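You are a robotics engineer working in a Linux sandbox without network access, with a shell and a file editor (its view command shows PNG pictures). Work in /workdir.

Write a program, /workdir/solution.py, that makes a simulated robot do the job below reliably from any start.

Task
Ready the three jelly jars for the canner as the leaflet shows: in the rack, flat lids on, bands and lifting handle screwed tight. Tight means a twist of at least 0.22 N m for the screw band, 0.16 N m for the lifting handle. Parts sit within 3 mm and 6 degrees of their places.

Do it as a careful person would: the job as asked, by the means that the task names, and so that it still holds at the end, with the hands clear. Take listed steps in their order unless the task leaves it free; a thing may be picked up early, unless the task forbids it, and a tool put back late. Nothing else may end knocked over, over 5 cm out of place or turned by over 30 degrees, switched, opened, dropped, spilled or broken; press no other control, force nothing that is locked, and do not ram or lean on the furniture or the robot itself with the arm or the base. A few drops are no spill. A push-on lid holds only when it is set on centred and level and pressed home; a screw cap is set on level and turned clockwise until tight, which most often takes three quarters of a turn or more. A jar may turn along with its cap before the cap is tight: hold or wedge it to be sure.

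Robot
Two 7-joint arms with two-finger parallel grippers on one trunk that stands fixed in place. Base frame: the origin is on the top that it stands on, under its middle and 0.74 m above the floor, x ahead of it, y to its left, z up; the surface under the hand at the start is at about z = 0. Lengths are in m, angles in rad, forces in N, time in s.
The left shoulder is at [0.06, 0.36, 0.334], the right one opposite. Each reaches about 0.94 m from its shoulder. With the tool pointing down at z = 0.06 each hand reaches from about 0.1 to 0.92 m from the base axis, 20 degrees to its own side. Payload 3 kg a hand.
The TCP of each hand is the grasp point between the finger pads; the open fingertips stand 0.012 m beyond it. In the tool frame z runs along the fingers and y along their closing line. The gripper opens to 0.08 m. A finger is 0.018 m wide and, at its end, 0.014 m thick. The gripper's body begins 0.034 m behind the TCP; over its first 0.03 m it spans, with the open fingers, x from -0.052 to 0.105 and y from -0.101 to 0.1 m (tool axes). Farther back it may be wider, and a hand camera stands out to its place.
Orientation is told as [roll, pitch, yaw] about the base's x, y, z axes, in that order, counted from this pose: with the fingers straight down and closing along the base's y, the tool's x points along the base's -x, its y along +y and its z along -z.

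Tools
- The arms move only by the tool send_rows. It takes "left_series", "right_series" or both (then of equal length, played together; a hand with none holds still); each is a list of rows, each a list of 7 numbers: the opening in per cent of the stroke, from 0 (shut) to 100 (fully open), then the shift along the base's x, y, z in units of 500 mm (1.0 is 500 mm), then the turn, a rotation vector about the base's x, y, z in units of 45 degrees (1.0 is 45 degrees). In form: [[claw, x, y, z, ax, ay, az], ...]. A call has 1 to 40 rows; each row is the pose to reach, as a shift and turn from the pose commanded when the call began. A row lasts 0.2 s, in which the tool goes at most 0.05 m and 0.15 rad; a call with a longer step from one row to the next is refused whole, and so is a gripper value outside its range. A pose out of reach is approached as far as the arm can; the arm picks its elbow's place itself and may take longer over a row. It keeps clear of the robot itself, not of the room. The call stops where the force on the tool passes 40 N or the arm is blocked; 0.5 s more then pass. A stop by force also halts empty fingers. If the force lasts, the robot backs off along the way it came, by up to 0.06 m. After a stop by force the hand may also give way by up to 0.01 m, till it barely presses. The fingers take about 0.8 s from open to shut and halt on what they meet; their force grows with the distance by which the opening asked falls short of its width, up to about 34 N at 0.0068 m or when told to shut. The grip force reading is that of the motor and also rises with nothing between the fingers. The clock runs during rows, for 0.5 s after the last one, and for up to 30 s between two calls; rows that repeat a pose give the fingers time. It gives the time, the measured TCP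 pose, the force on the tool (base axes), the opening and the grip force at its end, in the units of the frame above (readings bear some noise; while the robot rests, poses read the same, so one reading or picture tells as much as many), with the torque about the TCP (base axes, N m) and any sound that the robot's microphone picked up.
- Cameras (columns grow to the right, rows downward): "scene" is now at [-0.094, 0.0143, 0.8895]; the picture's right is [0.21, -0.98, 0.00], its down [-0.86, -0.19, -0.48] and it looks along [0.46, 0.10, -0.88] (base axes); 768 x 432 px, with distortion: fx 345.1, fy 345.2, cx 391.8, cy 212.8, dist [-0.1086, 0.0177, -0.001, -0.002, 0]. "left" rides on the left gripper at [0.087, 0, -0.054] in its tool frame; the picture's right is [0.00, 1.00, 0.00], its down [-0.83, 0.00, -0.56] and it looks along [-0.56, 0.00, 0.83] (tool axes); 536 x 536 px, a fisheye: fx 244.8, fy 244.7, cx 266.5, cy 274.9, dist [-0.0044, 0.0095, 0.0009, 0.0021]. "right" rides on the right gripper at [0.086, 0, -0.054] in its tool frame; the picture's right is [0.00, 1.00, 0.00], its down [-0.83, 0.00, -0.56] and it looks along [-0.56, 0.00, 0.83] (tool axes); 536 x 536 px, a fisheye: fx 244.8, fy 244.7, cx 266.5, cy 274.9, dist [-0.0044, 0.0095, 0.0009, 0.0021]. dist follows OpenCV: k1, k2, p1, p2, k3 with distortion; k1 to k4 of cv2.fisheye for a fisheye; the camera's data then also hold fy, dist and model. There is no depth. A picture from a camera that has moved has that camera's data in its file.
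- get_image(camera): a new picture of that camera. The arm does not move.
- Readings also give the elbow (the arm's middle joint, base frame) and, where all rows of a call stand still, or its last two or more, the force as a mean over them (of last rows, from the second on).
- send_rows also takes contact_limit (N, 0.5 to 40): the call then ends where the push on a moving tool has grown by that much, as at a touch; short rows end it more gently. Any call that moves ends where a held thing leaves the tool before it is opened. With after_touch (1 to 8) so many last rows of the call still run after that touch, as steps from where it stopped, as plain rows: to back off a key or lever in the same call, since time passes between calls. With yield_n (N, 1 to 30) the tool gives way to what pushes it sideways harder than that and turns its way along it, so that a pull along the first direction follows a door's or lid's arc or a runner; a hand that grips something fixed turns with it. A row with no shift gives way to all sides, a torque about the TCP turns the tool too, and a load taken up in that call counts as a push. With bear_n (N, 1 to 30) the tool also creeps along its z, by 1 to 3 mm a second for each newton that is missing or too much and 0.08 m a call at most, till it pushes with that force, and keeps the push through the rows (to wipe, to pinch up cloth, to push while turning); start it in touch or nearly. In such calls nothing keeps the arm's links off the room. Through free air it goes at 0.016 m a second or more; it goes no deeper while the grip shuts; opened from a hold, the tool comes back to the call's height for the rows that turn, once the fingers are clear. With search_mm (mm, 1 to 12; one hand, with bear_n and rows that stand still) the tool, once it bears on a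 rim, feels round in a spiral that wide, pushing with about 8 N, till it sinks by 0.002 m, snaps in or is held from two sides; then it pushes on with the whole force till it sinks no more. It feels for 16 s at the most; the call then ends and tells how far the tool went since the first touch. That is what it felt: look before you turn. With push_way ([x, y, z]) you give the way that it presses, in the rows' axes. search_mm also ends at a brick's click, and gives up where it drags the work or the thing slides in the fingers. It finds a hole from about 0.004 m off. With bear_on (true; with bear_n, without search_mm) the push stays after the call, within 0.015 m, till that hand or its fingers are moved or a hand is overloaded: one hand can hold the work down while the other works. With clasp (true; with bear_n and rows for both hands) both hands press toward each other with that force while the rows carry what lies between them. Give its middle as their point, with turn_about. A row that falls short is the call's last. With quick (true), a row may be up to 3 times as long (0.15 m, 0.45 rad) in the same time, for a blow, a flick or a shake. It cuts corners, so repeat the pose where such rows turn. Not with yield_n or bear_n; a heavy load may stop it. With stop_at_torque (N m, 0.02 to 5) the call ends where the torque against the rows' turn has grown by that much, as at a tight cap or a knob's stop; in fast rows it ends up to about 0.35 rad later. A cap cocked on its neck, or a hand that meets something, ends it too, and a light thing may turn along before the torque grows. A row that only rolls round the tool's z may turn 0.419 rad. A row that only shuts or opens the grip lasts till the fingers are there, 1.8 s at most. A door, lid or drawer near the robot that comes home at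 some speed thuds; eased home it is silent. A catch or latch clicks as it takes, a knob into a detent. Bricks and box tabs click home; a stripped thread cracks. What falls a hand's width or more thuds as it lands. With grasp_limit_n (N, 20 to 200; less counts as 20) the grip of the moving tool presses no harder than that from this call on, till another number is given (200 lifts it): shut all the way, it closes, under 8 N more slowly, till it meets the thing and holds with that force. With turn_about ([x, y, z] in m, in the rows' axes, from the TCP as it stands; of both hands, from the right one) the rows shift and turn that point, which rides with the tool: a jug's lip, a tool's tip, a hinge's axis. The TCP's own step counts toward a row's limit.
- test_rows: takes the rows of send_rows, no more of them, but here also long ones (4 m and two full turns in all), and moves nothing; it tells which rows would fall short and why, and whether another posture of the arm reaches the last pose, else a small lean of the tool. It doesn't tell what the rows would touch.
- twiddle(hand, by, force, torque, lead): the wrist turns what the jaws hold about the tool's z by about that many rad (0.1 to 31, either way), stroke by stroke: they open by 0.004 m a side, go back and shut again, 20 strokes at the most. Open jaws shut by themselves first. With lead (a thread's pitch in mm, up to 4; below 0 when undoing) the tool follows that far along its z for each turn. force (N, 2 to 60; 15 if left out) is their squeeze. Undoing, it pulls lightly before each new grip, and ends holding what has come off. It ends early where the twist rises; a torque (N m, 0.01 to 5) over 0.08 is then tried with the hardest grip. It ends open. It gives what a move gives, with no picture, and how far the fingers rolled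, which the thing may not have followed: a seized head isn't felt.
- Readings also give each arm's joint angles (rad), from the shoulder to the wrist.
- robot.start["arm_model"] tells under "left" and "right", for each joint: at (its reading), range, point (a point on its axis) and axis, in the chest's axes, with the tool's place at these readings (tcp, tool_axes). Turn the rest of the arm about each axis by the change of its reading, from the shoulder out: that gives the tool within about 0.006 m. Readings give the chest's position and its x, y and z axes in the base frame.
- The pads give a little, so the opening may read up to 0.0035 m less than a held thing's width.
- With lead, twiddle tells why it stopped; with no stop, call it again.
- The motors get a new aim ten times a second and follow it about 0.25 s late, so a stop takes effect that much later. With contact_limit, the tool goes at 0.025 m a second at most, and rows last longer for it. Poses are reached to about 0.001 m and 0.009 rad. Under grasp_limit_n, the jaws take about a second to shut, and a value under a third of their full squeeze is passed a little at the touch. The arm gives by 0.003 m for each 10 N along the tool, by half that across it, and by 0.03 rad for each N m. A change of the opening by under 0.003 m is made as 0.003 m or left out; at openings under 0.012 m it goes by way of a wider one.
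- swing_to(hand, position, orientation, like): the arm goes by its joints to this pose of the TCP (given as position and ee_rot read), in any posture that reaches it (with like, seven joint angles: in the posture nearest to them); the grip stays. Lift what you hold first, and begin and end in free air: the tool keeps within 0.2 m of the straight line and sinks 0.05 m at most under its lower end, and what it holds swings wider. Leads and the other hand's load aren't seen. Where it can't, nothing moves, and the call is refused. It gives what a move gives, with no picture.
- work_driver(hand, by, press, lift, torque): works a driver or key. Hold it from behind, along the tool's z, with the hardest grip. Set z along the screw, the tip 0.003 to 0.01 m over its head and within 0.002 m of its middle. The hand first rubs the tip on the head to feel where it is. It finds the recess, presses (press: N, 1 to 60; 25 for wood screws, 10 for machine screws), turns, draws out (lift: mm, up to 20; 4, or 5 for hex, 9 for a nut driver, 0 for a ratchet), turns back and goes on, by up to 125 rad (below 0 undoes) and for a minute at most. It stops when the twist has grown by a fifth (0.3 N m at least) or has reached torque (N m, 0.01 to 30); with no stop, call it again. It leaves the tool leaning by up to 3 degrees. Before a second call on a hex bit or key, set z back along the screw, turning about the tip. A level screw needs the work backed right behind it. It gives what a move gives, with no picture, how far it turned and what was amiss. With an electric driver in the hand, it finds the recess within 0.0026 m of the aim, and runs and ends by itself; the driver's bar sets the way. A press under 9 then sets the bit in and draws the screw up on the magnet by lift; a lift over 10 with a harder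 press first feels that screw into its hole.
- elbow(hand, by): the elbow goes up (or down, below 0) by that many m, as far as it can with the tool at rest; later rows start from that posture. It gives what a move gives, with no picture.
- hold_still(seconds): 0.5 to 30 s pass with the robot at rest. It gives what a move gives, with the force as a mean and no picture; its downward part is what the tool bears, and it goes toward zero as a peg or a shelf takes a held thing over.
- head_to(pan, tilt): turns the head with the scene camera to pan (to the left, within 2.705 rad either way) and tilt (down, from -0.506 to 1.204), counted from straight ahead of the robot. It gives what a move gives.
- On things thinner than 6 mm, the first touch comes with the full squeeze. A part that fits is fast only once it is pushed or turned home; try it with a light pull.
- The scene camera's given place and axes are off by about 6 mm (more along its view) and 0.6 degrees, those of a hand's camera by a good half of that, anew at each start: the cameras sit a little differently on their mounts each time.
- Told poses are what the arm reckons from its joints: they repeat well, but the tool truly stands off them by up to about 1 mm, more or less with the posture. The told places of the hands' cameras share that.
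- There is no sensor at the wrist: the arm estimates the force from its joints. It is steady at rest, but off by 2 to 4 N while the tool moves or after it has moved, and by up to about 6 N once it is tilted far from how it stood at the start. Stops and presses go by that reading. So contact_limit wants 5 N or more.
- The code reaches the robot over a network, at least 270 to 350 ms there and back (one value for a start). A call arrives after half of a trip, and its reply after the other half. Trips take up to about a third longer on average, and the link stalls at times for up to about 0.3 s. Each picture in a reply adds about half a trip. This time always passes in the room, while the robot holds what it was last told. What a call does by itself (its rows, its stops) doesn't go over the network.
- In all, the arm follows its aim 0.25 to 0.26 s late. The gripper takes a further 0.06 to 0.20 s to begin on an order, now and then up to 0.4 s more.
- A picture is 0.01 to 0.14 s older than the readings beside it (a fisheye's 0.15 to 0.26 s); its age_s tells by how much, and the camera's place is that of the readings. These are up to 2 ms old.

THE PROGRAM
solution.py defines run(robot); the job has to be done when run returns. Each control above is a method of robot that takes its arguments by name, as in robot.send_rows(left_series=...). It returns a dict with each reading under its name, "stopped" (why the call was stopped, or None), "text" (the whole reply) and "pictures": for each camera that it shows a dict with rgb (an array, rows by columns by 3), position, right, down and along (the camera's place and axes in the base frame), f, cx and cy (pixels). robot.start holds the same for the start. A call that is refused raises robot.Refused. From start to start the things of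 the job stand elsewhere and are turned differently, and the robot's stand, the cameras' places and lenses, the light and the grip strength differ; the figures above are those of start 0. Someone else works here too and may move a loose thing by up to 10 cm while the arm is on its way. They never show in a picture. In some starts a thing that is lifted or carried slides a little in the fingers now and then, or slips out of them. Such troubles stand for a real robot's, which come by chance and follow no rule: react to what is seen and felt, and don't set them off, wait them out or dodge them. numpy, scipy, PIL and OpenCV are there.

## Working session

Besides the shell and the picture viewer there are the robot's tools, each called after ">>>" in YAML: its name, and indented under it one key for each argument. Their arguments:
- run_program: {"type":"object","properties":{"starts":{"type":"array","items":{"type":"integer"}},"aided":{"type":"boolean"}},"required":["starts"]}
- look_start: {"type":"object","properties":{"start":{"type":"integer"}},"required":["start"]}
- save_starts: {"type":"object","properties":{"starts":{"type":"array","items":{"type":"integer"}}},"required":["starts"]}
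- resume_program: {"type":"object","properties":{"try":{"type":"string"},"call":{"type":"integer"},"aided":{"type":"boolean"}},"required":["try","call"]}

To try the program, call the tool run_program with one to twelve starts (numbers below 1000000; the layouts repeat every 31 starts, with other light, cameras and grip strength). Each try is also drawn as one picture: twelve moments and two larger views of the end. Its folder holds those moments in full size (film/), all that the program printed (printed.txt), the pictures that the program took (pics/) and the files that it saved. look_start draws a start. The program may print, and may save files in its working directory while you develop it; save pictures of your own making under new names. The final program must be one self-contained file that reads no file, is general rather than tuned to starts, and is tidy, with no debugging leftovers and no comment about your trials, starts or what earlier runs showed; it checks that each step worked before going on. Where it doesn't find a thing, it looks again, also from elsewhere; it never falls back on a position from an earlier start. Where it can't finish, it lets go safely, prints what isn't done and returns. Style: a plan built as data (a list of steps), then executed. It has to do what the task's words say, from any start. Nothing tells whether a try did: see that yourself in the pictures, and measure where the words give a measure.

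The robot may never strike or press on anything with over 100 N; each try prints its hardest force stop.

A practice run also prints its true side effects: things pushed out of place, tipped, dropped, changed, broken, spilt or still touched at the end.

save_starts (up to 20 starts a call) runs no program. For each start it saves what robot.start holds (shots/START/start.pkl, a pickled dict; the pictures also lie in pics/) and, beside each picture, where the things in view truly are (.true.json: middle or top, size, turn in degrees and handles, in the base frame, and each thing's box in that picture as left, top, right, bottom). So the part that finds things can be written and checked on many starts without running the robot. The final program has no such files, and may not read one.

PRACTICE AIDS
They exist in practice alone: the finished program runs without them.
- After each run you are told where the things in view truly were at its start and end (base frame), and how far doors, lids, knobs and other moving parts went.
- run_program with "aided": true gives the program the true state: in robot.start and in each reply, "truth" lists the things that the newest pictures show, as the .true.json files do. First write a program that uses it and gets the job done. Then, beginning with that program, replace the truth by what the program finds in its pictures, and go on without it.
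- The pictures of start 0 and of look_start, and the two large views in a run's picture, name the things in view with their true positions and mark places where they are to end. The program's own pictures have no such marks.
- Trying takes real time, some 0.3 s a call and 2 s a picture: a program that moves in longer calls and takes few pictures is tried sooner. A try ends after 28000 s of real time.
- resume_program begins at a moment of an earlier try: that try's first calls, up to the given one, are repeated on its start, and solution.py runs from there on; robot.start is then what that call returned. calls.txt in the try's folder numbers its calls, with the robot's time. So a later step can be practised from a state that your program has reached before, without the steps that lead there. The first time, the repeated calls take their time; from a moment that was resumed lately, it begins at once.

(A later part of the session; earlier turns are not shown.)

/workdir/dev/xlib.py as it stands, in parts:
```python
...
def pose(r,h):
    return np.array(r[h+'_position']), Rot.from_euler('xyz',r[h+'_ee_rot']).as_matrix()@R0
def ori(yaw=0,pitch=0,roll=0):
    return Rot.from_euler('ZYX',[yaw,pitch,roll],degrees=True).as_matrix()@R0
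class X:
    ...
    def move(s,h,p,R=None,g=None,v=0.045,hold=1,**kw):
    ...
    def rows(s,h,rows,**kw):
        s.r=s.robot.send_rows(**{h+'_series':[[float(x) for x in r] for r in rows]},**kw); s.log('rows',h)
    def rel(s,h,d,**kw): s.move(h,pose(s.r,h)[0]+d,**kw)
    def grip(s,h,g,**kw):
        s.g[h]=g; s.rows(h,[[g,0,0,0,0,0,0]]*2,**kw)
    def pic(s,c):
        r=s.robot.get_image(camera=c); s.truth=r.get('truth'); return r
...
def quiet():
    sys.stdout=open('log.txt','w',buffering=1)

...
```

>>> resume_program:
  try: "009_start0"
  call: 221
  aided: true

```text
start 0: the program ran to its end; ended at 391 s after 71 calls; force stops 0; side effects: cj jar3 is still touched; cj band3 is still touched; picture: runs/010_start0/film.png
truly, at the start (base frame, m): canning rack middle [0.352, 0.09, 0.013], turned -90.0 degrees; currant jelly jar middle [0.192, 0.352, 0.031], turned -110.0 degrees; flat lid middle [0.26, -0.117, 0.029], turned -89.0 degrees; currant jelly jar middle [0.323, 0.295, 0.043], turned -170.0 degrees; flat lid middle [0.348, -0.116, 0.029], turned -89.0 degrees; currant jelly jar middle [0.419, 0.275, 0.043], turned -93.0 degrees; flat lid middle [0.436, -0.114, 0.029], turned -89.0 degrees; lifting handle middle [0.497, 0.271, 0.072], turned -93.0 degrees; screw band middle [0.224, -0.202, 0.02], turned -104.0 degrees; screw band middle [0.321, -0.21, 0.02], turned 9.0 degrees; screw band middle [0.473, -0.187, 0.02], turned 169.0 degrees; yellow t-shirt middle [0.537, -0.385, 0.006], its own corners (two of the hem, then the upper outer ends) [[0.371, -0.509, 0.002], [0.703, -0.509, 0.002], [0.605, -0.406, 0.005], [0.468, -0.401, 0.005]], the middle of its top edge [0.537, -0.485, 0.006], 51% lying open; canning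 leaflet middle [0.638, 0.119, 0.133], turned -91.0 degrees; lid board middle [0.349, -0.159, 0.014], turned -89.0 degrees; jar board middle [0.367, 0.278, 0.02], turned -93.0 degrees
truly, at the end (base frame, m): canning rack middle [0.356, 0.095, 0.013], turned -90.0 degrees; currant jelly jar middle [0.192, 0.352, 0.031], turned -110.0 degrees; flat lid middle [0.26, -0.117, 0.029], turned -89.0 degrees; currant jelly jar middle [0.331, 0.049, 0.034], turned -169.0 degrees; flat lid middle [0.331, 0.049, 0.065], turned -88.0 degrees; currant jelly jar middle [0.36, 0.001, 0.266], turned 155.0 degrees; flat lid middle [0.36, 0.001, 0.297], turned 159.0 degrees; screw band middle [0.224, -0.202, 0.02], turned -104.0 degrees; screw band middle [0.321, -0.21, 0.02], turned 9.0 degrees; screw band middle [0.36, 0.001, 0.294], turned -45.0 degrees; lid board middle [0.349, -0.159, 0.014], turned -89.0 degrees; canning leaflet middle [0.638, 0.119, 0.133], turned -91.0 degrees; jar board middle [0.367, 0.278, 0.02], turned -93.0 degrees
<frozen runpy>:88: UserWarning: Gimbal lock detected. Setting third angle to zero since it is not possible to uniquely determine all angles.
```

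```bash
cd /workdir; D=$(ls -d runs/* | tail -1); echo $D; head -12 $D/log.txt | cut -c1-250; tail -n +13 $D/log.txt | python3 -c "
import sys,re
L=sys.stdin.read().split('rows right')
for b in L[1:]:
    m=re.search(r'\] \[.*?, (\S+)\] F .*? T \[.*?, .*?, (\S+)\] w (\S+) \S+ (.*)',b); l=re.search(r'L \[.*?, .*?, (\S+)\]',b)
    j=re.search(r'jar \S+ \S+ \S+ y(\S+)',b); d=re.search(r'band \S+ \S+ \S+ y(\S+)',b)
    print(m.group(1),'Tr',m.group(2),'Tl',l and l.group(1),'jar',j and j.group(1),'band',d and d.group(1),'rel',j and d and (int(d.group(1))-int(j.group(1)))%360,m.group(4))
"
```

```text
runs/010_start0
move right 320.9 [0.4007, 0.0958, 0.0859] [-0.124, -0.075, 1.031] F [-0.3, 0.7, 0.3] T [0.02, -0.13, -0.28] w 0.0721 0.0 
move right 322.7 [0.4082, 0.0938, 0.0684] [-0.002, 0.002, 0.522] F [-0.5, 0.9, 1.2] T [0.15, -0.03, -0.12] w 0.0721 0.0 
move right 324.0 [0.4082, 0.0939, 0.0685] [-0.002, 0.001, 0.524] F [-0.6, 0.9, 1.1] T [0.15, -0.03, -0.12] w 0.0721 0.0 
rows right 326.0 [0.4081, 0.0941, 0.0685] [-0.005, 0.002, 0.524] F [-1.0, 0.5, 3.7] T [0.05, -0.09, -0.12] w 0.0549 34.0 
move right 327.6 [0.4075, 0.0933, 0.1674] [-0.004, 0.004, 0.524] F [-0.3, 0.0, -2.0] T [-0.04, -0.08, -0.01] w 0.0549 34.3 
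move right 329.6 [0.3599, 0.0003, 0.3005] [0.002, -0.002, 0.522] F [-0.6, -0.6, -1.0] T [0.18, -0.09, -0.07] w 0.0549 33.6 
   T rack [0.356, 0.095, 0.013] y-90 t0 | jar [0.36, 0.001, 0.267] y156 t1 | lid [0.36, 0.001, 0.298] y160 t1 | band [0.36, 0.001, 0.294] y-43 t1
swing left 334.2 [0.3599, 0.1201, 0.2496] [-2.901, -1.571, 1.333] F [2.0, 0.9, -0.6] T [0.38, -0.2, -0.27] w 0.0679 0.0 
[0.246, -0.105, -0.124, 2.864, 1.682, 1.513, -2.763]
move left 335.8 [0.3602, 0.0021, 0.2503] [-3.009, -1.571, 1.438] F [1.4, -0.5, -1.0] T [0.23, -0.31, -0.43] w 0.0801 0.0 
rows left 337.9 [0.3601, 0.002, 0.2503] [2.911, -1.571, 1.799] F [1.9, -0.3, -1.0] T [-0.05, -0.48, -0.74] w 0.0528 33.8 
   T rack [0.356, 0.095, 0.013] y-90 t0 | jar [0.36, 0.001, 0.267] y156 t0 | lid [0.36, 0.001, 0.297] y160 t0 | band [0.36, 0.001, 0.294] y-44 t0
0.566 Tr -0.26 Tl -0.24 jar 156 band -43 rel 161 
0.609 Tr -0.48 Tl 0.16 jar 157 band -43 rel 160 
0.646 Tr -0.77 Tl 0.44 jar 157 band -42 rel 161 
0.703 Tr -0.8 Tl 0.5 jar 157 band -41 rel 162 
0.756 Tr -0.78 Tl 0.42 jar 157 band -41 rel 162 
0.81 Tr -0.72 Tl 0.38 jar 157 band -41 rel 162 
0.787 Tr 0.3 Tl -0.61 jar 155 band -43 rel 162 
0.74 Tr 0.29 Tl -0.62 jar 155 band -43 rel 162 
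0.689 Tr 0.15 Tl -0.48 jar 156 band -42 rel 162 
0.648 Tr 0.28 Tl -0.72 jar 155 band -43 rel 162 
0.602 Tr 0.67 Tl -0.95 jar 154 band -44 rel 162 
0.557 Tr 0.76 Tl -0.99 jar 155 band -44 rel 161 
0.501 Tr 0.67 Tl -1.0 jar 155 band -44 rel 161 
0.447 Tr 0.51 Tl -0.89 jar 155 band -44 rel 161 
0.398 Tr 0.29 Tl -0.82 jar 155 band -44 rel 161 
0.344 Tr 0.31 Tl -0.71 jar 155 band -43 rel 162 
0.288 Tr 0.09 Tl -0.48 jar 156 band -43 rel 161 
0.244 Tr 0.14 Tl -0.74 jar 155 band -43 rel 162 
0.206 Tr 0.72 Tl -1.11 jar 155 band -44 rel 161 
0.157 Tr 0.77 Tl -1.06 jar 154 band -44 rel 162 
0.101 Tr 0.69 Tl -0.91 jar 155 band -44 rel 161 
0.047 Tr 0.7 Tl -0.84 jar 155 band -44 rel 161 
-0.003 Tr 0.5 Tl -0.67 jar 155 band -44 rel 161 
-0.057 Tr 0.26 Tl -0.53 jar 155 band -44 rel 161 
-0.115 Tr 0.13 Tl -0.45 jar 155 band -44 rel 161 
-0.155 Tr 0.36 Tl -0.63 jar 155 band -44 rel 161 
-0.194 Tr 0.76 Tl -1.05 jar 154 band -45 rel 161 
-0.242 Tr 0.57 Tl -1.04 jar 154 band -45 rel 161 
-0.3 Tr 0.5 Tl -0.9 jar 154 band -45 rel 161 
-0.346 Tr 0.45 Tl -0.9 jar 155 band -45 rel 160 
```

```bash
cd /workdir; grep -n " 25[0-7]\." runs/008_start0/calls.txt; cat >> dev/xlib.py <<'E'
def relyaw(x,c,a='band',b='jar',r=0.03):
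    T=x.r.get('truth') or []
    f=lambda n:[t for t in T if t['name'].split()[-1]==n and np.hypot(t['centre'][0]-c[0],t['centre'][1]-c[1])<r]
    A,B=f(a),f(b)
    if not A or not B: return 'none'
    return '%s y%d %s y%d z%.3f rel %d'%(b,B[0]['yaw'],a,A[0]['yaw'],A[0]['centre'][2],(A[0]['yaw']-B[0]['yaw'])%360)
E
cat > solution.py <<'E'
import sys; sys.path.insert(0,'/workdir/dev')
from xlib import *
def run(robot):
    quiet()
    x=X(robot); x.g['right']=0; x.log=lambda *a:None
    c=[0.408,0.095]
    def turn(a,n,g,**kw):
        z=pose(x.r,'right')[1][:,2]
        x.rows('right',[[g,0,0,0,*(z*a*(i+1)/n/(np.pi/4))] for i in range(n)],**kw)
        r=x.r; print(a,kw,r['right_position'],r['right_ee_rot'][2],r['right_force'],r['right_ft_torque'][2],relyaw(x,c),[l[:110] for l in r['text'].split('\n') if not l.startswith(('left','right','chest','head','clock'))] or '')
    for N in (4,7,10,13,16,20,25,30):
        turn(0,6,0,bear_n=N)
        for k in range(3): turn(0.15,3,0,bear_n=N)
        turn(0,6,0,bear_n=30)
        turn(-0.2,4,0,bear_n=30)
E
```

```text
167:167 250.1 s send_rows
168:168 250.4 s get_image
169:169 252.4 s send_rows
170:170 252.7 s get_image
171:171 254.7 s send_rows
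172:172 255.0 s get_image
173:173 257.0 s send_rows
174:174 257.4 s get_image
```

>>> resume_program:
  try: "008_start0"
  call: 171
  aided: true

```text
start 0: the program ran to its end; ended at 335 s after 48 calls; force stops 0; side effects: cj band3 is still touched; picture: runs/011_start0/film.png
truly, at the start (base frame, m): canning rack middle [0.352, 0.09, 0.013], turned -90.0 degrees; currant jelly jar middle [0.192, 0.352, 0.031], turned -110.0 degrees; flat lid middle [0.26, -0.117, 0.029], turned -89.0 degrees; currant jelly jar middle [0.323, 0.295, 0.043], turned -170.0 degrees; flat lid middle [0.348, -0.116, 0.029], turned -89.0 degrees; currant jelly jar middle [0.419, 0.275, 0.043], turned -93.0 degrees; flat lid middle [0.436, -0.114, 0.029], turned -89.0 degrees; lifting handle middle [0.497, 0.271, 0.072], turned -93.0 degrees; screw band middle [0.224, -0.202, 0.02], turned -104.0 degrees; screw band middle [0.321, -0.21, 0.02], turned 9.0 degrees; screw band middle [0.473, -0.187, 0.02], turned 169.0 degrees; yellow t-shirt middle [0.537, -0.385, 0.006], its own corners (two of the hem, then the upper outer ends) [[0.371, -0.509, 0.002], [0.703, -0.509, 0.002], [0.605, -0.406, 0.005], [0.468, -0.401, 0.005]], the middle of its top edge [0.537, -0.485, 0.006], 51% lying open; canning leaflet middle [0.638, 0.119, 0.133], turned -91.0 degrees; lid board middle [0.349, -0.159, 0.014], turned -89.0 degrees; jar board middle [0.367, 0.278, 0.02], turned -93.0 degrees
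truly, at the end (base frame, m): canning rack middle [0.357, 0.095, 0.013], turned -90.0 degrees; currant jelly jar middle [0.192, 0.352, 0.031], turned -110.0 degrees; flat lid middle [0.26, -0.117, 0.029], turned -89.0 degrees; currant jelly jar middle [0.332, 0.049, 0.034], turned -169.0 degrees; flat lid middle [0.332, 0.049, 0.065], turned -88.0 degrees; currant jelly jar middle [0.41, 0.096, 0.034], turned 168.0 degrees; flat lid middle [0.41, 0.097, 0.065], turned 172.0 degrees; lifting handle middle [0.497, 0.271, 0.072], turned -93.0 degrees; screw band middle [0.321, -0.21, 0.02], turned 9.0 degrees; screw band middle [0.41, 0.097, 0.062], turned -30.0 degrees; jar board middle [0.367, 0.278, 0.02], turned -93.0 degrees; canning leaflet middle [0.638, 0.119, 0.133], turned -91.0 degrees; lid board middle [0.349, -0.159, 0.014], turned -89.0 degrees
```

```bash
cd /workdir; D=$(ls -d runs/* | tail -1); echo $D; cat $D/log.txt | grep -v "^0 " | cut -c1-200
```

```text
runs/011_start0
0.15 {'bear_n': 4} [0.4085, 0.0944, 0.0673] 0.318 [1.2, -0.1, 4.2] -0.13 jar y-99 band y77 z0.062 rel 176 
0.15 {'bear_n': 4} [0.4085, 0.0946, 0.0673] 0.168 [0.3, -0.1, 4.6] -0.06 jar y-107 band y68 z0.062 rel 175 
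0.15 {'bear_n': 4} [0.4086, 0.0944, 0.0672] 0.021 [-0.8, -0.9, 3.7] 0.1 jar y-115 band y60 z0.062 rel 175 
-0.2 {'bear_n': 30} [0.4103, 0.0954, 0.0668] 0.215 [-3.0, -5.7, 32.6] -0.32 jar y-113 band y71 z0.062 rel 184 
0.15 {'bear_n': 7} [0.4087, 0.0944, 0.067] 0.07 [1.5, 0.2, 6.6] -0.03 jar y-114 band y63 z0.062 rel 177 
0.15 {'bear_n': 7} [0.409, 0.0948, 0.067] -0.079 [-1.2, -0.5, 6.5] -0.06 jar y-116 band y54 z0.062 rel 170 
0.15 {'bear_n': 7} [0.4089, 0.0942, 0.0669] -0.232 [-1.7, -1.0, 8.0] -0.12 jar y-124 band y45 z0.062 rel 169 
-0.2 {'bear_n': 30} [0.4103, 0.0948, 0.0669] -0.035 [-3.0, -4.3, 29.8] -0.12 jar y-123 band y56 z0.062 rel 179 
0.15 {'bear_n': 10} [0.4086, 0.0939, 0.0666] -0.185 [-0.4, -1.7, 9.3] -0.02 jar y-124 band y48 z0.062 rel 172 
0.15 {'bear_n': 10} [0.4091, 0.0943, 0.0666] -0.326 [-0.6, -2.1, 9.5] -0.05 jar y-128 band y40 z0.062 rel 168 
0.15 {'bear_n': 10} [0.4093, 0.0943, 0.0666] -0.484 [-0.8, -1.3, 11.1] -0.08 jar y-137 band y31 z0.062 rel 168 
-0.2 {'bear_n': 30} [0.4106, 0.0944, 0.0664] -0.286 [-1.1, -6.8, 28.9] -0.05 jar y-134 band y42 z0.062 rel 176 
0.15 {'bear_n': 13} [0.4094, 0.0946, 0.0667] -0.43 [-1.8, -2.6, 13.8] -0.05 jar y-136 band y34 z0.062 rel 170 
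0.15 {'bear_n': 13} [0.4095, 0.0944, 0.0666] -0.574 [-0.7, -2.9, 13.7] 0.05 jar y-141 band y26 z0.062 rel 167 
0.15 {'bear_n': 13} [0.4092, 0.0939, 0.0667] -0.728 [-1.4, -2.8, 14.0] 0.02 jar y-149 band y17 z0.062 rel 166 
-0.2 {'bear_n': 30} [0.4103, 0.0944, 0.0666] -0.538 [-4.3, -6.5, 29.2] -0.24 jar y-148 band y28 z0.062 rel 176 
0.15 {'bear_n': 16} [0.4099, 0.0944, 0.0666] -0.681 [-1.1, -3.8, 17.7] 0.11 jar y-149 band y19 z0.062 rel 168 
0.15 {'bear_n': 16} [0.4094, 0.0941, 0.0667] -0.824 [-1.6, -3.1, 16.5] 0.04 jar y-154 band y11 z0.062 rel 165 
0.15 {'bear_n': 16} [0.4098, 0.0941, 0.0667] -0.976 [-1.7, -4.5, 16.3] -0.13 jar y-163 band y3 z0.062 rel 166 
-0.2 {'bear_n': 30} [0.4099, 0.0945, 0.0666] -0.786 [-3.9, -7.8, 30.7] -0.14 jar y-162 band y13 z0.062 rel 175 
0.15 {'bear_n': 20} [0.4096, 0.0943, 0.0665] -0.929 [-2.5, -5.0, 22.5] 0.06 jar y-163 band y5 z0.062 rel 168 
0.15 {'bear_n': 20} [0.4096, 0.094, 0.0665] -1.073 [-2.1, -4.9, 21.1] 0.04 jar y-168 band y-3 z0.062 rel 165 
0.15 {'bear_n': 20} [0.4095, 0.094, 0.0666] -1.225 [-3.4, -5.0, 22.0] 0.05 jar y-176 band y-12 z0.062 rel 164 
-0.2 {'bear_n': 30} [0.4106, 0.0942, 0.0666] -1.033 [-3.9, -7.3, 31.1] 0.01 jar y-174 band y-1 z0.062 rel 173 
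0.15 {'bear_n': 25} [0.4099, 0.0943, 0.0667] -1.18 [-2.4, -5.2, 22.7] -0.02 jar y-175 band y-9 z0.062 rel 166 
0.15 {'bear_n': 25} [0.4096, 0.0945, 0.0667] -1.326 [-4.4, -5.0, 24.9] 0.06 jar y179 band y-18 z0.062 rel 163 
0.15 {'bear_n': 25} [0.4096, 0.0941, 0.0667] -1.475 [-3.3, -5.4, 24.3] 0.06 jar y171 band y-26 z0.062 rel 163 
-0.2 {'bear_n': 30} [0.4104, 0.0943, 0.0667] -1.283 [-4.1, -7.4, 30.4] -0.11 jar y172 band y-15 z0.062 rel 173 
0.15 {'bear_n': 30} [0.41, 0.0946, 0.0664] -1.424 [-5.1, -6.7, 30.0] -0.06 jar y172 band y-23 z0.062 rel 165 
0.15 {'bear_n': 30} [0.4093, 0.0946, 0.0665] -1.574 [-5.4, -7.3, 29.8] 0.13 jar y166 band y-32 z0.062 rel 162 
0.15 {'bear_n': 30} [0.4095, 0.0947, 0.0665] -1.723 [-4.7, -6.6, 30.3] 0.17 jar y158 band y-41 z0.062 rel 161 
-0.2 {'bear_n': 30} [0.4102, 0.0943, 0.0663] -1.537 [-4.9, -7.9, 30.1] -0.37 jar y168 band y-30 z0.062 rel 162 
```

```bash
cd /workdir; cat > solution.py <<'E'
import sys; sys.path.insert(0,'/workdir/dev')
from xlib import *
def run(robot):
    quiet()
    x=X(robot); x.g['right']=0; x.log=lambda *a:None
    c=[0.408,0.095]
    def turn(a,n,g,d=(0,0,0),**kw):
        z=pose(x.r,'right')[1][:,2]; d=np.array(d)
        x.rows('right',[[g,*(d*(i+1)/n/0.5),*(z*a*(i+1)/n/(np.pi/4))] for i in range(n)],**kw)
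        r=x.r; rk=[t for t in r['truth'] if 'rack' in t['name']][0]
        print(a,np.round(d,4),kw,r['right_position'],r['right_ee_rot'],r['right_force'],r['right_ft_torque'][2],relyaw(x,c),rk['centre'][:2],rk['yaw'],[t['tilt'] for t in r['truth'] if 'jar' in t['name'] and abs(t['centre'][0]-c[0])<0.02 and abs(t['centre'][1]-c[1])<0.03],[l[:110] for l in r['text'].split('\n') if not l.startswith(('left','right','chest','head','clock'))] or '')
    N=15
    turn(0,6,0,bear_n=N)
    turn(0.3,4,0,bear_n=N)
    for k in range(7):
        turn(0,3,0,d=[0,0.001,0],bear_n=N)
        turn(0.12,3,0,bear_n=N)
    turn(0,6,0,d=[0,-0.003,0],bear_n=30)
    turn(-0.3,4,0,bear_n=30)
    print('pad slip')
    for k in range(8):
        turn(0,3,0,d=[0,0,-0.001])
E
```

```text
(no output)
```

>>> resume_program:
  try: "008_start0"
  call: 171
  aided: true

```text
start 0: the program ran to its end; ended at 294 s after 26 calls; force stops 1, the hardest at 44 N; side effects: cj band3 is still touched; picture: runs/012_start0/film.png
truly, at the start (base frame, m): canning rack middle [0.352, 0.09, 0.013], turned -90.0 degrees; currant jelly jar middle [0.192, 0.352, 0.031], turned -110.0 degrees; flat lid middle [0.26, -0.117, 0.029], turned -89.0 degrees; currant jelly jar middle [0.323, 0.295, 0.043], turned -170.0 degrees; flat lid middle [0.348, -0.116, 0.029], turned -89.0 degrees; currant jelly jar middle [0.419, 0.275, 0.043], turned -93.0 degrees; flat lid middle [0.436, -0.114, 0.029], turned -89.0 degrees; lifting handle middle [0.497, 0.271, 0.072], turned -93.0 degrees; screw band middle [0.224, -0.202, 0.02], turned -104.0 degrees; screw band middle [0.321, -0.21, 0.02], turned 9.0 degrees; screw band middle [0.473, -0.187, 0.02], turned 169.0 degrees; yellow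 t-shirt middle [0.537, -0.385, 0.006], its own corners (two of the hem, then the upper outer ends) [[0.371, -0.509, 0.002], [0.703, -0.509, 0.002], [0.605, -0.406, 0.005], [0.468, -0.401, 0.005]], the middle of its top edge [0.537, -0.485, 0.006], 51% lying open; canning leaflet middle [0.638, 0.119, 0.133], turned -91.0 degrees; lid board middle [0.349, -0.159, 0.014], turned -89.0 degrees; jar board middle [0.367, 0.278, 0.02], turned -93.0 degrees
truly, at the end (base frame, m): canning rack middle [0.357, 0.099, 0.013], turned -89.0 degrees; currant jelly jar middle [0.192, 0.352, 0.031], turned -110.0 degrees; flat lid middle [0.26, -0.117, 0.029], turned -89.0 degrees; currant jelly jar middle [0.332, 0.053, 0.034], turned -168.0 degrees; flat lid middle [0.332, 0.052, 0.065], turned -87.0 degrees; currant jelly jar middle [0.409, 0.101, 0.034], turned -143.0 degrees; flat lid middle [0.409, 0.101, 0.065], turned -138.0 degrees; lifting handle middle [0.497, 0.271, 0.072], turned -93.0 degrees; screw band middle [0.321, -0.21, 0.02], turned 9.0 degrees; screw band middle [0.409, 0.101, 0.062], turned 37.0 degrees; jar board middle [0.367, 0.278, 0.02], turned -93.0 degrees; canning leaflet middle [0.638, 0.119, 0.133], turned -91.0 degrees; lid board middle [0.349, -0.159, 0.014], turned -89.0 degrees
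```

```bash
cd /workdir; D=$(ls -d runs/* | tail -1); echo $D; cat $D/log.txt | cut -c1-260
```

```text
runs/012_start0
0 [0 0 0] {'bear_n': 15} [0.4102, 0.0954, 0.0668] [0.011, -0.009, 0.47] [-0.1, 1.1, 15.0] 0.11 jar y-95 band y86 z0.062 rel 181 [0.356, 0.093] -89.0 [0] 
0.3 [0 0 0] {'bear_n': 15} [0.4095, 0.0949, 0.0665] [0.014, 0.0, 0.167] [-0.6, -3.2, 15.7] -0.14 jar y-98 band y68 z0.062 rel 166 [0.356, 0.093] -89.0 [0] 
0 [0.    0.001 0.   ] {'bear_n': 15} [0.4096, 0.0952, 0.0666] [0.011, 0.002, 0.168] [-2.3, -6.3, 17.2] -0.13 jar y-98 band y68 z0.062 rel 166 [0.356, 0.093] -89.0 [1] 
0.12 [0 0 0] {'bear_n': 15} [0.4094, 0.0951, 0.0666] [0.011, 0.004, 0.054] [-2.2, -7.3, 16.2] 0.21 jar y-104 band y62 z0.062 rel 166 [0.356, 0.093] -89.0 [1] 
0 [0.    0.001 0.   ] {'bear_n': 15} [0.4095, 0.0954, 0.0667] [0.009, 0.004, 0.051] [-1.8, -7.9, 15.1] 0.13 jar y-104 band y62 z0.062 rel 166 [0.356, 0.093] -89.0 [1] 
0.12 [0 0 0] {'bear_n': 15} [0.4096, 0.0952, 0.0667] [0.007, 0.002, -0.07] [-1.0, -7.1, 16.1] 0.13 jar y-110 band y55 z0.062 rel 165 [0.356, 0.093] -89.0 [1] 
0 [0.    0.001 0.   ] {'bear_n': 15} [0.4099, 0.0959, 0.0669] [0.004, 0.003, -0.071] [-1.2, -6.5, 14.4] 0.05 jar y-110 band y55 z0.062 rel 165 [0.356, 0.094] -89.0 [1] 
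0.12 [0 0 0] {'bear_n': 15} [0.4094, 0.0956, 0.0669] [0.003, 0.005, -0.191] [-2.2, -7.3, 16.1] -0.04 jar y-117 band y48 z0.062 rel 165 [0.356, 0.094] -89.0 [1] 
0 [0.    0.001 0.   ] {'bear_n': 15} [0.4095, 0.0971, 0.0668] [0.005, 0.003, -0.192] [-1.9, -6.3, 15.5] -0.09 jar y-117 band y48 z0.062 rel 165 [0.356, 0.095] -89.0 [1] 
0.12 [0 0 0] {'bear_n': 15} [0.41, 0.0973, 0.0668] [0.004, 0.007, -0.304] [-2.1, -7.0, 15.4] 0.05 jar y-124 band y41 z0.062 rel 165 [0.356, 0.095] -89.0 [1] 
0 [0.    0.001 0.   ] {'bear_n': 15} [0.4103, 0.0984, 0.0669] [0.004, 0.007, -0.305] [-1.3, -6.2, 14.5] 0.03 jar y-124 band y41 z0.062 rel 165 [0.356, 0.096] -89.0 [1] 
0.12 [0 0 0] {'bear_n': 15} [0.41, 0.0979, 0.0669] [0.005, 0.009, -0.426] [-2.1, -7.0, 16.6] 0.08 jar y-131 band y34 z0.062 rel 165 [0.356, 0.097] -89.0 [1] 
0 [0.    0.001 0.   ] {'bear_n': 15} [0.4101, 0.0989, 0.0669] [0.004, 0.011, -0.43] [-2.4, -7.1, 14.8] -0.01 jar y-131 band y34 z0.062 rel 165 [0.356, 0.097] -89.0 [1] 
0.12 [0 0 0] {'bear_n': 15} [0.41, 0.0989, 0.067] [0.002, 0.011, -0.545] [-1.4, -5.9, 14.4] 0.01 jar y-137 band y27 z0.062 rel 164 [0.356, 0.097] -89.0 [1] 
0 [0.    0.001 0.   ] {'bear_n': 15} [0.41, 0.0999, 0.0668] [0.004, 0.009, -0.546] [0.5, -5.8, 13.8] 0.04 jar y-137 band y27 z0.062 rel 164 [0.356, 0.098] -89.0 [1] 
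0.12 [0 0 0] {'bear_n': 15} [0.4103, 0.0999, 0.0668] [0.0, 0.007, -0.67] [-0.5, -7.1, 15.6] 0.09 jar y-144 band y20 z0.062 rel 164 [0.356, 0.099] -89.0 [1] 
0 [ 0.    -0.003  0.   ] {'bear_n': 30} [0.4103, 0.0994, 0.0664] [0.014, 0.012, -0.67] [-2.7, -4.9, 27.9] 0.0 jar y-144 band y20 z0.062 rel 164 [0.356, 0.099] -89.0 [0] 
-0.3 [0 0 0] {'bear_n': 30} [0.4104, 0.0997, 0.0666] [0.016, 0.005, -0.377] [-1.8, -6.2, 30.3] -0.16 jar y-143 band y37 z0.062 rel 180 [0.356, 0.099] -89.0 [0] 
pad slip
0 [ 0.     0.    -0.001] {} [0.4105, 0.0997, 0.0666] [0.016, 0.005, -0.377] [-2.5, -4.6, 32.1] -0.16 jar y-143 band y37 z0.062 rel 180 [0.356, 0.099] -89.0 [0] 
0 [ 0.     0.    -0.001] {} [0.4105, 0.0998, 0.0666] [0.016, 0.005, -0.375] [-3.2, -5.3, 34.6] -0.13 jar y-143 band y37 z0.062 rel 180 [0.356, 0.099] -89.0 [0] 
0 [ 0.     0.    -0.001] {} [0.4105, 0.0998, 0.0666] [0.016, 0.003, -0.375] [-4.0, -6.1, 37.2] -0.13 jar y-143 band y37 z0.062 rel 180 [0.356, 0.099] -89.0 [0] 
0 [ 0.     0.    -0.001] {} [0.4106, 0.0999, 0.0665] [0.016, 0.003, -0.375] [-4.6, -6.9, 39.6] -0.12 jar y-143 band y37 z0.062 rel 180 [0.356, 0.099] -89.0 [0] 
0 [ 0.     0.    -0.001] {} [0.4105, 0.1002, 0.0667] [0.017, 0.004, -0.373] [-0.6, -1.2, 3.4] -0.07 jar y-143 band y37 z0.062 rel 180 [0.357, 0.099] -89.0 [0] ['stops so far: 1, the hardest at 44 N', 'stopped in row 3 (right hand): the force on the tool passed
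0 [ 0.     0.    -0.001] {} [0.4105, 0.1001, 0.0667] [0.017, 0.004, -0.373] [-1.4, -2.3, 5.3] -0.05 jar y-143 band y37 z0.062 rel 180 [0.357, 0.099] -89.0 [0] ['stops so far: 1, the hardest at 44 N']
0 [ 0.     0.    -0.001] {} [0.4106, 0.1002, 0.0667] [0.017, 0.003, -0.375] [-2.0, -3.1, 7.8] -0.05 jar y-143 band y37 z0.062 rel 180 [0.357, 0.099] -89.0 [0] ['stops so far: 1, the hardest at 44 N']
0 [ 0.     0.    -0.001] {} [0.4106, 0.1002, 0.0667] [0.017, 0.004, -0.374] [-2.8, -3.8, 10.2] -0.05 jar y-143 band y37 z0.062 rel 180 [0.357, 0.099] -89.0 [0] ['stops so far: 1, the hardest at 44 N']
```

```bash
cd /workdir; tail -1 runs/012_start0/calls.txt; cat > solution.py <<'E'
import sys; sys.path.insert(0,'/workdir/dev')
from xlib import *
def run(robot):
    quiet()
    x=X(robot); x.g['right']=0
    c=np.array([0.357,0.099]); h='left'
    def turn(a,n,g,d=(0,0,0),**kw):
        z=pose(x.r,h)[1][:,2]; d=np.array(d)
        x.rows(h,[[g,*(d*(i+1)/n/0.5),*(z*a*(i+1)/n/(np.pi/4))] for i in range(n)],**kw)
        r=x.r; rk=[t for t in r['truth'] if 'rack' in t['name']][0]; hd=[t for t in r['truth'] if 'handle' in t['name']]
        print(a,np.round(d,4),kw,r[h+'_position'],r[h+'_ee_rot'],r[h+'_force'],r[h+'_ft_torque'][2],relyaw(x,c,'handle','rack'),rk['centre'][:2],hd and (hd[0]['centre'],hd[0]['tilt']),[l[:150] for l in r['text'].split('\n') if not l.startswith(('left','right','chest','head','clock','stops so'))] or '')
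    x.grip('right',90); x.rel('right',[0,0,0.1]); x.move('right',[0.42,-0.3,0.3],ori())
    x.log=lambda *a:None
    x.move(h,[0.497,0.271,0.2],ori(-3),g=70); x.move(h,[0.497,0.271,0.122],ori(-3)); x.grip(h,0)
    x.rel(h,[0,0,0.1]); x.move(h,[*(c+[0.002,0]),0.22],ori(120)); x.move(h,[*(c+[0.002,0]),0.15],ori(120)); x.move(h,[*(c+[0.002,0]),0.145],ori(120)); x.pic(h)
    for k in range(5): turn(0,2,0,d=[0,0,-0.002])
    x.pic(h)
    turn(0,8,0,bear_n=8); x.pic(h)
    turn(0,8,0,bear_n=8,search_mm=5); x.pic(h)
    for j in range(3):
        for k in range(5): turn(0.8,4,0,bear_n=15)
        z=pose(x.r,h)[0]
        turn(0,2,70); turn(0,2,70,d=[0,0,0.006]); x.move(h,z,ori(120+5*j)); x.move(h,z,ori(120+5*j)); x.grip(h,0)
    x.pic(h)
E
```

```text
197 293.8 s send_rows
```

>>> resume_program:
  try: "012_start0"
  call: 197
  aided: true

```text
start 0: the program ran to its end; ended at 374 s after 52 calls; force stops 1, the hardest at 44 N; side effects: cj handle is still touched; picture: runs/013_start0/film.png
truly, at the start (base frame, m): canning rack middle [0.352, 0.09, 0.013], turned -90.0 degrees; currant jelly jar middle [0.192, 0.352, 0.031], turned -110.0 degrees; flat lid middle [0.26, -0.117, 0.029], turned -89.0 degrees; currant jelly jar middle [0.323, 0.295, 0.043], turned -170.0 degrees; flat lid middle [0.348, -0.116, 0.029], turned -89.0 degrees; currant jelly jar middle [0.419, 0.275, 0.043], turned -93.0 degrees; flat lid middle [0.436, -0.114, 0.029], turned -89.0 degrees; lifting handle middle [0.497, 0.271, 0.072], turned -93.0 degrees; screw band middle [0.224, -0.202, 0.02], turned -104.0 degrees; screw band middle [0.321, -0.21, 0.02], turned 9.0 degrees; screw band middle [0.473, -0.187, 0.02], turned 169.0 degrees; yellow t-shirt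 middle [0.537, -0.385, 0.006], its own corners (two of the hem, then the upper outer ends) [[0.371, -0.509, 0.002], [0.703, -0.509, 0.002], [0.605, -0.406, 0.005], [0.468, -0.401, 0.005]], the middle of its top edge [0.537, -0.485, 0.006], 51% lying open; canning leaflet middle [0.638, 0.119, 0.133], turned -91.0 degrees; lid board middle [0.349, -0.159, 0.014], turned -89.0 degrees; jar board middle [0.367, 0.278, 0.02], turned -93.0 degrees
truly, at the end (base frame, m): canning rack middle [0.359, 0.097, 0.013], turned -90.0 degrees; currant jelly jar middle [0.192, 0.352, 0.031], turned -110.0 degrees; flat lid middle [0.26, -0.117, 0.029], turned -89.0 degrees; currant jelly jar middle [0.334, 0.051, 0.034], turned -169.0 degrees; flat lid middle [0.334, 0.051, 0.065], turned -88.0 degrees; currant jelly jar middle [0.411, 0.098, 0.034], turned -144.0 degrees; flat lid middle [0.411, 0.098, 0.065], turned -138.0 degrees; lifting handle middle [0.359, 0.097, 0.075], turned 32.0 degrees; screw band middle [0.224, -0.202, 0.02], turned -104.0 degrees; screw band middle [0.321, -0.21, 0.02], turned 9.0 degrees; screw band middle [0.411, 0.098, 0.062], turned 36.0 degrees; jar board middle [0.367, 0.278, 0.02], turned -93.0 degrees; canning leaflet middle [0.638, 0.119, 0.133], turned -91.0 degrees; lid board middle [0.349, -0.159, 0.014], turned -89.0 degrees; yellow t-shirt middle [0.537, -0.385, 0.006], its own corners (two of the hem, then the upper outer ends) [[0.371, -0.509, 0.002], [0.703, -0.509, 0.002], [0.605, -0.406, 0.005], [0.468, -0.401, 0.005]], the middle of its top edge [0.537, -0.485, 0.006], 51% lying open
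```

```bash
cd /workdir; D=$(ls -d runs/* | tail -1); echo $D; cat $D/log.txt | cut -c1-360; ls $D/pics | tail -12 | tr '\n' ' '
```

```text
runs/013_start0
rows right 295.6 [0.411, 0.1, 0.0665] [0.017, 0.004, -0.375] F [-0.1, -0.8, 0.6] T [-0.04, -0.19, -0.07] w 0.0717 0.0 ['stops so far: 1, the hardest at 44 N']
move right 297.3 [0.4104, 0.0992, 0.1628] [0.017, 0.004, -0.375] F [-0.3, -0.7, 1.2] T [0.13, -0.13, -0.26] w 0.0717 0.1 ['stops so far: 1, the hardest at 44 N']
move right 300.4 [0.4205, -0.2994, 0.3005] [-0.003, 0.003, 0.0] F [-0.4, -0.4, -0.3] T [0.1, -0.15, -0.24] w 0.0717 0.1 ['stops so far: 1, the hardest at 44 N']
0 [ 0.     0.    -0.002] {} [0.359, 0.0987, 0.1433] [0.002, 0.001, 2.094] [0.3, 0.2, 0.7] -0.11 rack y-89 handle y30 z0.093 rel 119 [0.357, 0.099] ([0.359, 0.097, 0.093], 1) 
0 [ 0.     0.    -0.002] {} [0.3587, 0.0985, 0.1407] [0.002, 0.001, 2.094] [0.1, 0.4, -0.8] -0.05 rack y-89 handle y30 z0.090 rel 119 [0.357, 0.099] ([0.359, 0.097, 0.09], 1) 
0 [ 0.     0.    -0.002] {} [0.359, 0.0985, 0.1385] [0.002, 0.003, 2.094] [1.0, 0.7, 1.0] -0.07 rack y-89 handle y30 z0.088 rel 119 [0.357, 0.099] ([0.359, 0.097, 0.088], 1) 
0 [ 0.     0.    -0.002] {} [0.359, 0.0987, 0.1364] [0.002, 0.003, 2.094] [0.8, 1.7, 0.9] -0.04 rack y-89 handle y30 z0.086 rel 119 [0.357, 0.099] ([0.359, 0.097, 0.086], 1) 
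0 [ 0.     0.    -0.002] {} [0.359, 0.0986, 0.1363] [0.002, 0.001, 2.094] [0.5, 2.2, 4.5] -0.03 rack y-89 handle y30 z0.086 rel 119 [0.357, 0.099] ([0.359, 0.097, 0.086], 1) 
0 [0 0 0] {'bear_n': 8} [0.3592, 0.0985, 0.1363] [0.004, 0.001, 2.094] [-0.3, 2.0, 7.0] -0.06 rack y-89 handle y30 z0.086 rel 119 [0.357, 0.099] ([0.359, 0.097, 0.086], 1) 
0 [0 0 0] {'bear_n': 8, 'search_mm': 5} [0.3575, 0.0997, 0.1264] [-0.009, 0.007, 2.106] [0.0, 0.8, 1.6] -0.06 rack y-89 handle y30 z0.076 rel 119 [0.358, 0.099] ([0.358, 0.099, 0.076], 0) ['the left tool went since the first touch: [-0.0015, 0.0011, -0.0098]', 'stopped in row 8 (left hand): it sank and bears again, or is held from two sides; the commanded po
0.8 [0 0 0] {'bear_n': 15} [0.3579, 0.0996, 0.1262] [-0.009, 0.002, 1.305] [-1.0, 2.2, 12.5] -0.09 rack y-89 handle y-15 z0.076 rel 74 [0.358, 0.099] ([0.358, 0.099, 0.076], 0) 
0.8 [0 0 0] {'bear_n': 15} [0.3585, 0.099, 0.1263] [-0.008, -0.007, 0.506] [1.4, 2.9, 12.4] -0.15 rack y-89 handle y-61 z0.076 rel 28 [0.358, 0.099] ([0.358, 0.099, 0.076], 0) 
0.8 [0 0 0] {'bear_n': 15} [0.3584, 0.0986, 0.1261] [-0.007, -0.014, -0.297] [1.0, 0.4, 13.7] -0.07 rack y-89 handle y-107 z0.076 rel 342 [0.358, 0.099] ([0.358, 0.099, 0.076], 0) 
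0.8 [0 0 0] {'bear_n': 15} [0.3584, 0.0981, 0.1257] [0.005, -0.016, -1.096] [-1.7, 1.8, 13.5] -0.12 rack y-89 handle y-153 z0.076 rel 296 [0.358, 0.099] ([0.358, 0.099, 0.076], 0) 
0.8 [0 0 0] {'bear_n': 15} [0.358, 0.098, 0.1255] [0.007, -0.007, -1.897] [-3.7, 1.8, 13.2] -0.06 rack y-89 handle y161 z0.076 rel 250 [0.358, 0.099] ([0.358, 0.099, 0.076], 0) 
0 [0 0 0] {} [0.358, 0.098, 0.1255] [0.009, -0.007, -1.899] [-0.4, 0.4, 0.2] -0.03 rack y-89 handle y161 z0.076 rel 250 [0.358, 0.099] ([0.358, 0.099, 0.076], 0) 
0 [0.    0.    0.006] {} [0.3575, 0.0993, 0.1273] [0.016, -0.002, -1.897] [1.1, 0.3, -1.2] 0.0 rack y-89 handle y161 z0.076 rel 250 [0.358, 0.099] ([0.358, 0.099, 0.076], 0) 
0.8 [0 0 0] {'bear_n': 15} [0.3589, 0.0976, 0.127] [0.0, -0.004, 1.941] [-3.7, 7.3, 20.6] -0.2 rack y-89 handle y26 z0.075 rel 115 [0.358, 0.098] ([0.359, 0.098, 0.075], 0) 
0.8 [0 0 0] {'bear_n': 15} [0.3589, 0.0976, 0.127] [0.0, -0.004, 1.932] [-2.7, 6.2, 18.1] -0.15 rack y-89 handle y26 z0.075 rel 115 [0.358, 0.098] ([0.359, 0.098, 0.075], 0) 
0.8 [0 0 0] {'bear_n': 15} [0.3589, 0.0975, 0.127] [0.0, -0.004, 1.928] [-3.1, 6.8, 18.9] -0.16 rack y-89 handle y25 z0.075 rel 114 [0.358, 0.098] ([0.359, 0.098, 0.075], 0) 
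0.8 [0 0 0] {'bear_n': 15} [0.3589, 0.0975, 0.127] [0.0, -0.004, 1.928] [-3.0, 6.5, 18.9] -0.14 rack y-89 handle y25 z0.075 rel 114 [0.359, 0.098] ([0.359, 0.098, 0.075], 0) 
0.8 [0 0 0] {'bear_n': 15} [0.359, 0.0975, 0.127] [0.0, -0.004, 1.928] [-2.7, 6.4, 18.7] -0.14 rack y-89 handle y25 z0.075 rel 114 [0.359, 0.098] ([0.359, 0.098, 0.075], 0) 
0 [0 0 0] {} [0.3593, 0.0973, 0.1269] [0.0, -0.007, 1.925] [-0.2, 0.7, 1.0] -0.2 rack y-90 handle y25 z0.075 rel 115 [0.359, 0.098] ([0.359, 0.098, 0.075], 0) 
0 [0.    0.    0.006] {} [0.3579, 0.0976, 0.1295] [0.0, -0.003, 1.925] [-0.2, 0.4, -0.1] -0.16 rack y-90 handle y25 z0.075 rel 115 [0.359, 0.098] ([0.359, 0.098, 0.075], 0) 
0.8 [0 0 0] {'bear_n': 15} [0.3588, 0.0973, 0.1295] [-0.002, 0.0, 1.932] [-5.0, 5.1, 14.6] -0.25 rack y-89 handle y20 z0.075 rel 109 [0.359, 0.097] ([0.359, 0.097, 0.075], 0) 
0.8 [0 0 0] {'bear_n': 15} [0.3588, 0.0973, 0.1295] [-0.002, 0.0, 1.932] [-4.9, 5.2, 14.7] -0.23 rack y-89 handle y20 z0.075 rel 109 [0.359, 0.097] ([0.359, 0.097, 0.075], 0) 
0.8 [0 0 0] {'bear_n': 15} [0.3588, 0.0973, 0.1295] [-0.002, 0.002, 1.932] [-4.7, 5.0, 14.4] -0.21 rack y-89 handle y20 z0.075 rel 109 [0.359, 0.097] ([0.359, 0.097, 0.075], 0) 
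0.8 [0 0 0] {'bear_n': 15} [0.3589, 0.0972, 0.1295] [-0.002, 0.002, 1.932] [-4.7, 5.0, 14.5] -0.24 rack y-89 handle y20 z0.075 rel 109 [0.359, 0.097] ([0.359, 0.097, 0.075], 0) 
0.8 [0 0 0] {'bear_n': 15} [0.3589, 0.0972, 0.1295] [-0.002, 0.002, 1.932] [-4.6, 4.9, 14.4] -0.25 rack y-89 handle y20 z0.075 rel 109 [0.359, 0.097] ([0.359, 0.097, 0.075], 0) 
0 [0 0 0] {} [0.3587, 0.0973, 0.1294] [-0.002, 0.002, 1.932] [-0.3, 1.4, 0.5] -0.21 rack y-89 handle y20 z0.075 rel 109 [0.359, 0.097] ([0.359, 0.097, 0.075], 0) 
0 [0.    0.    0.006] {} [0.3588, 0.0974, 0.1301] [-0.002, 0.002, 1.93] [1.5, 1.8, -1.0] -0.18 rack y-89 handle y20 z0.075 rel 109 [0.359, 0.097] ([0.359, 0.097, 0.075], 0) 
252_left.json 252_left.png 258_left.json 258_left.png 260_left.json 260_left.png 262_left.json 262_left.png 296_left.json 296_left.png 
```

```bash
cd /workdir; tail -1 runs/013_start0/calls.txt; cat > solution.py <<'E'
import sys; sys.path.insert(0,'/workdir/dev')
from xlib import *
def run(robot):
    quiet()
    x=X(robot); x.log=lambda *a:None
    c=np.array([0.359,0.097]); h='left'; x.g[h]=70
    def turn(a,n,g,d=(0,0,0),**kw):
        z=np.array([0,0,-1.]); d=np.array(d)
        x.rows(h,[[g,*(d*(i+1)/n/0.5),*(z*a*(i+1)/n/(np.pi/4))] for i in range(n)],**kw)
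        r=x.r; rk=[t for t in r['truth'] if 'rack' in t['name']][0]; hd=[t for t in r['truth'] if 'handle' in t['name']]
        print(a,kw,r[h+'_position'],r[h+'_ee_rot'],r[h+'_force'],r[h+'_ft_torque'][2],r[h+'_grip_width'],r[h+'_joint angles'][6],relyaw(x,c,'handle','rack'),rk['centre'][:2],[l[:150] for l in r['text'].split('\n') if not l.startswith(('left','right','chest','head','clock','stops so'))] or '')
    turn(0,2,70); x.move(h,[*c,0.125],ori(110)); x.move(h,[*c,0.125],ori(110)); turn(-4.5,12,70)
    for j in range(3):
        x.grip(h,0)
        for k in range(6): turn(0.75,3,0,bear_n=15)
        if j==2: 
            turn(-0.75,3,0,bear_n=15); turn(0.75,3,0,bear_n=15)
        turn(0,2,70); turn(-4.5,12,70,d=[0,0,0.005])
    x.pic(h)
E
```

```text
249 373.7 s get_image
```

>>> resume_program:
  try: "013_start0"
  call: 249
  aided: true

```text
start 0: the program ran to its end; ended at 432 s after 34 calls; force stops 0; side effects: none; picture: runs/014_start0/film.png
truly, at the start (base frame, m): canning rack middle [0.352, 0.09, 0.013], turned -90.0 degrees; currant jelly jar middle [0.192, 0.352, 0.031], turned -110.0 degrees; flat lid middle [0.26, -0.117, 0.029], turned -89.0 degrees; currant jelly jar middle [0.323, 0.295, 0.043], turned -170.0 degrees; flat lid middle [0.348, -0.116, 0.029], turned -89.0 degrees; currant jelly jar middle [0.419, 0.275, 0.043], turned -93.0 degrees; flat lid middle [0.436, -0.114, 0.029], turned -89.0 degrees; lifting handle middle [0.497, 0.271, 0.072], turned -93.0 degrees; screw band middle [0.224, -0.202, 0.02], turned -104.0 degrees; screw band middle [0.321, -0.21, 0.02], turned 9.0 degrees; screw band middle [0.473, -0.187, 0.02], turned 169.0 degrees; yellow t-shirt middle [0.537, -0.385, 0.006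], its own corners (two of the hem, then the upper outer ends) [[0.371, -0.509, 0.002], [0.703, -0.509, 0.002], [0.605, -0.406, 0.005], [0.468, -0.401, 0.005]], the middle of its top edge [0.537, -0.485, 0.006], 51% lying open; canning leaflet middle [0.638, 0.119, 0.133], turned -91.0 degrees; lid board middle [0.349, -0.159, 0.014], turned -89.0 degrees; jar board middle [0.367, 0.278, 0.02], turned -93.0 degrees
truly, at the end (base frame, m): canning rack middle [0.36, 0.097, 0.013], turned -90.0 degrees; currant jelly jar middle [0.192, 0.352, 0.031], turned -110.0 degrees; flat lid middle [0.26, -0.117, 0.029], turned -89.0 degrees; currant jelly jar middle [0.335, 0.051, 0.034], turned -169.0 degrees; flat lid middle [0.335, 0.051, 0.065], turned -88.0 degrees; currant jelly jar middle [0.412, 0.098, 0.034], turned -144.0 degrees; flat lid middle [0.412, 0.097, 0.065], turned -138.0 degrees; lifting handle middle [0.36, 0.097, 0.073], turned -21.0 degrees; screw band middle [0.224, -0.202, 0.02], turned -104.0 degrees; screw band middle [0.321, -0.21, 0.02], turned 9.0 degrees; screw band middle [0.412, 0.098, 0.062], turned 36.0 degrees; jar board middle [0.367, 0.278, 0.02], turned -93.0 degrees; canning leaflet middle [0.638, 0.119, 0.133], turned -91.0 degrees; lid board middle [0.349, -0.159, 0.014], turned -89.0 degrees; yellow t-shirt middle [0.537, -0.385, 0.006], its own corners (two of the hem, then the upper outer ends) [[0.371, -0.509, 0.002], [0.703, -0.509, 0.002], [0.605, -0.406, 0.005], [0.468, -0.401, 0.005]], the middle of its top edge [0.537, -0.485, 0.006], 51% lying open
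```

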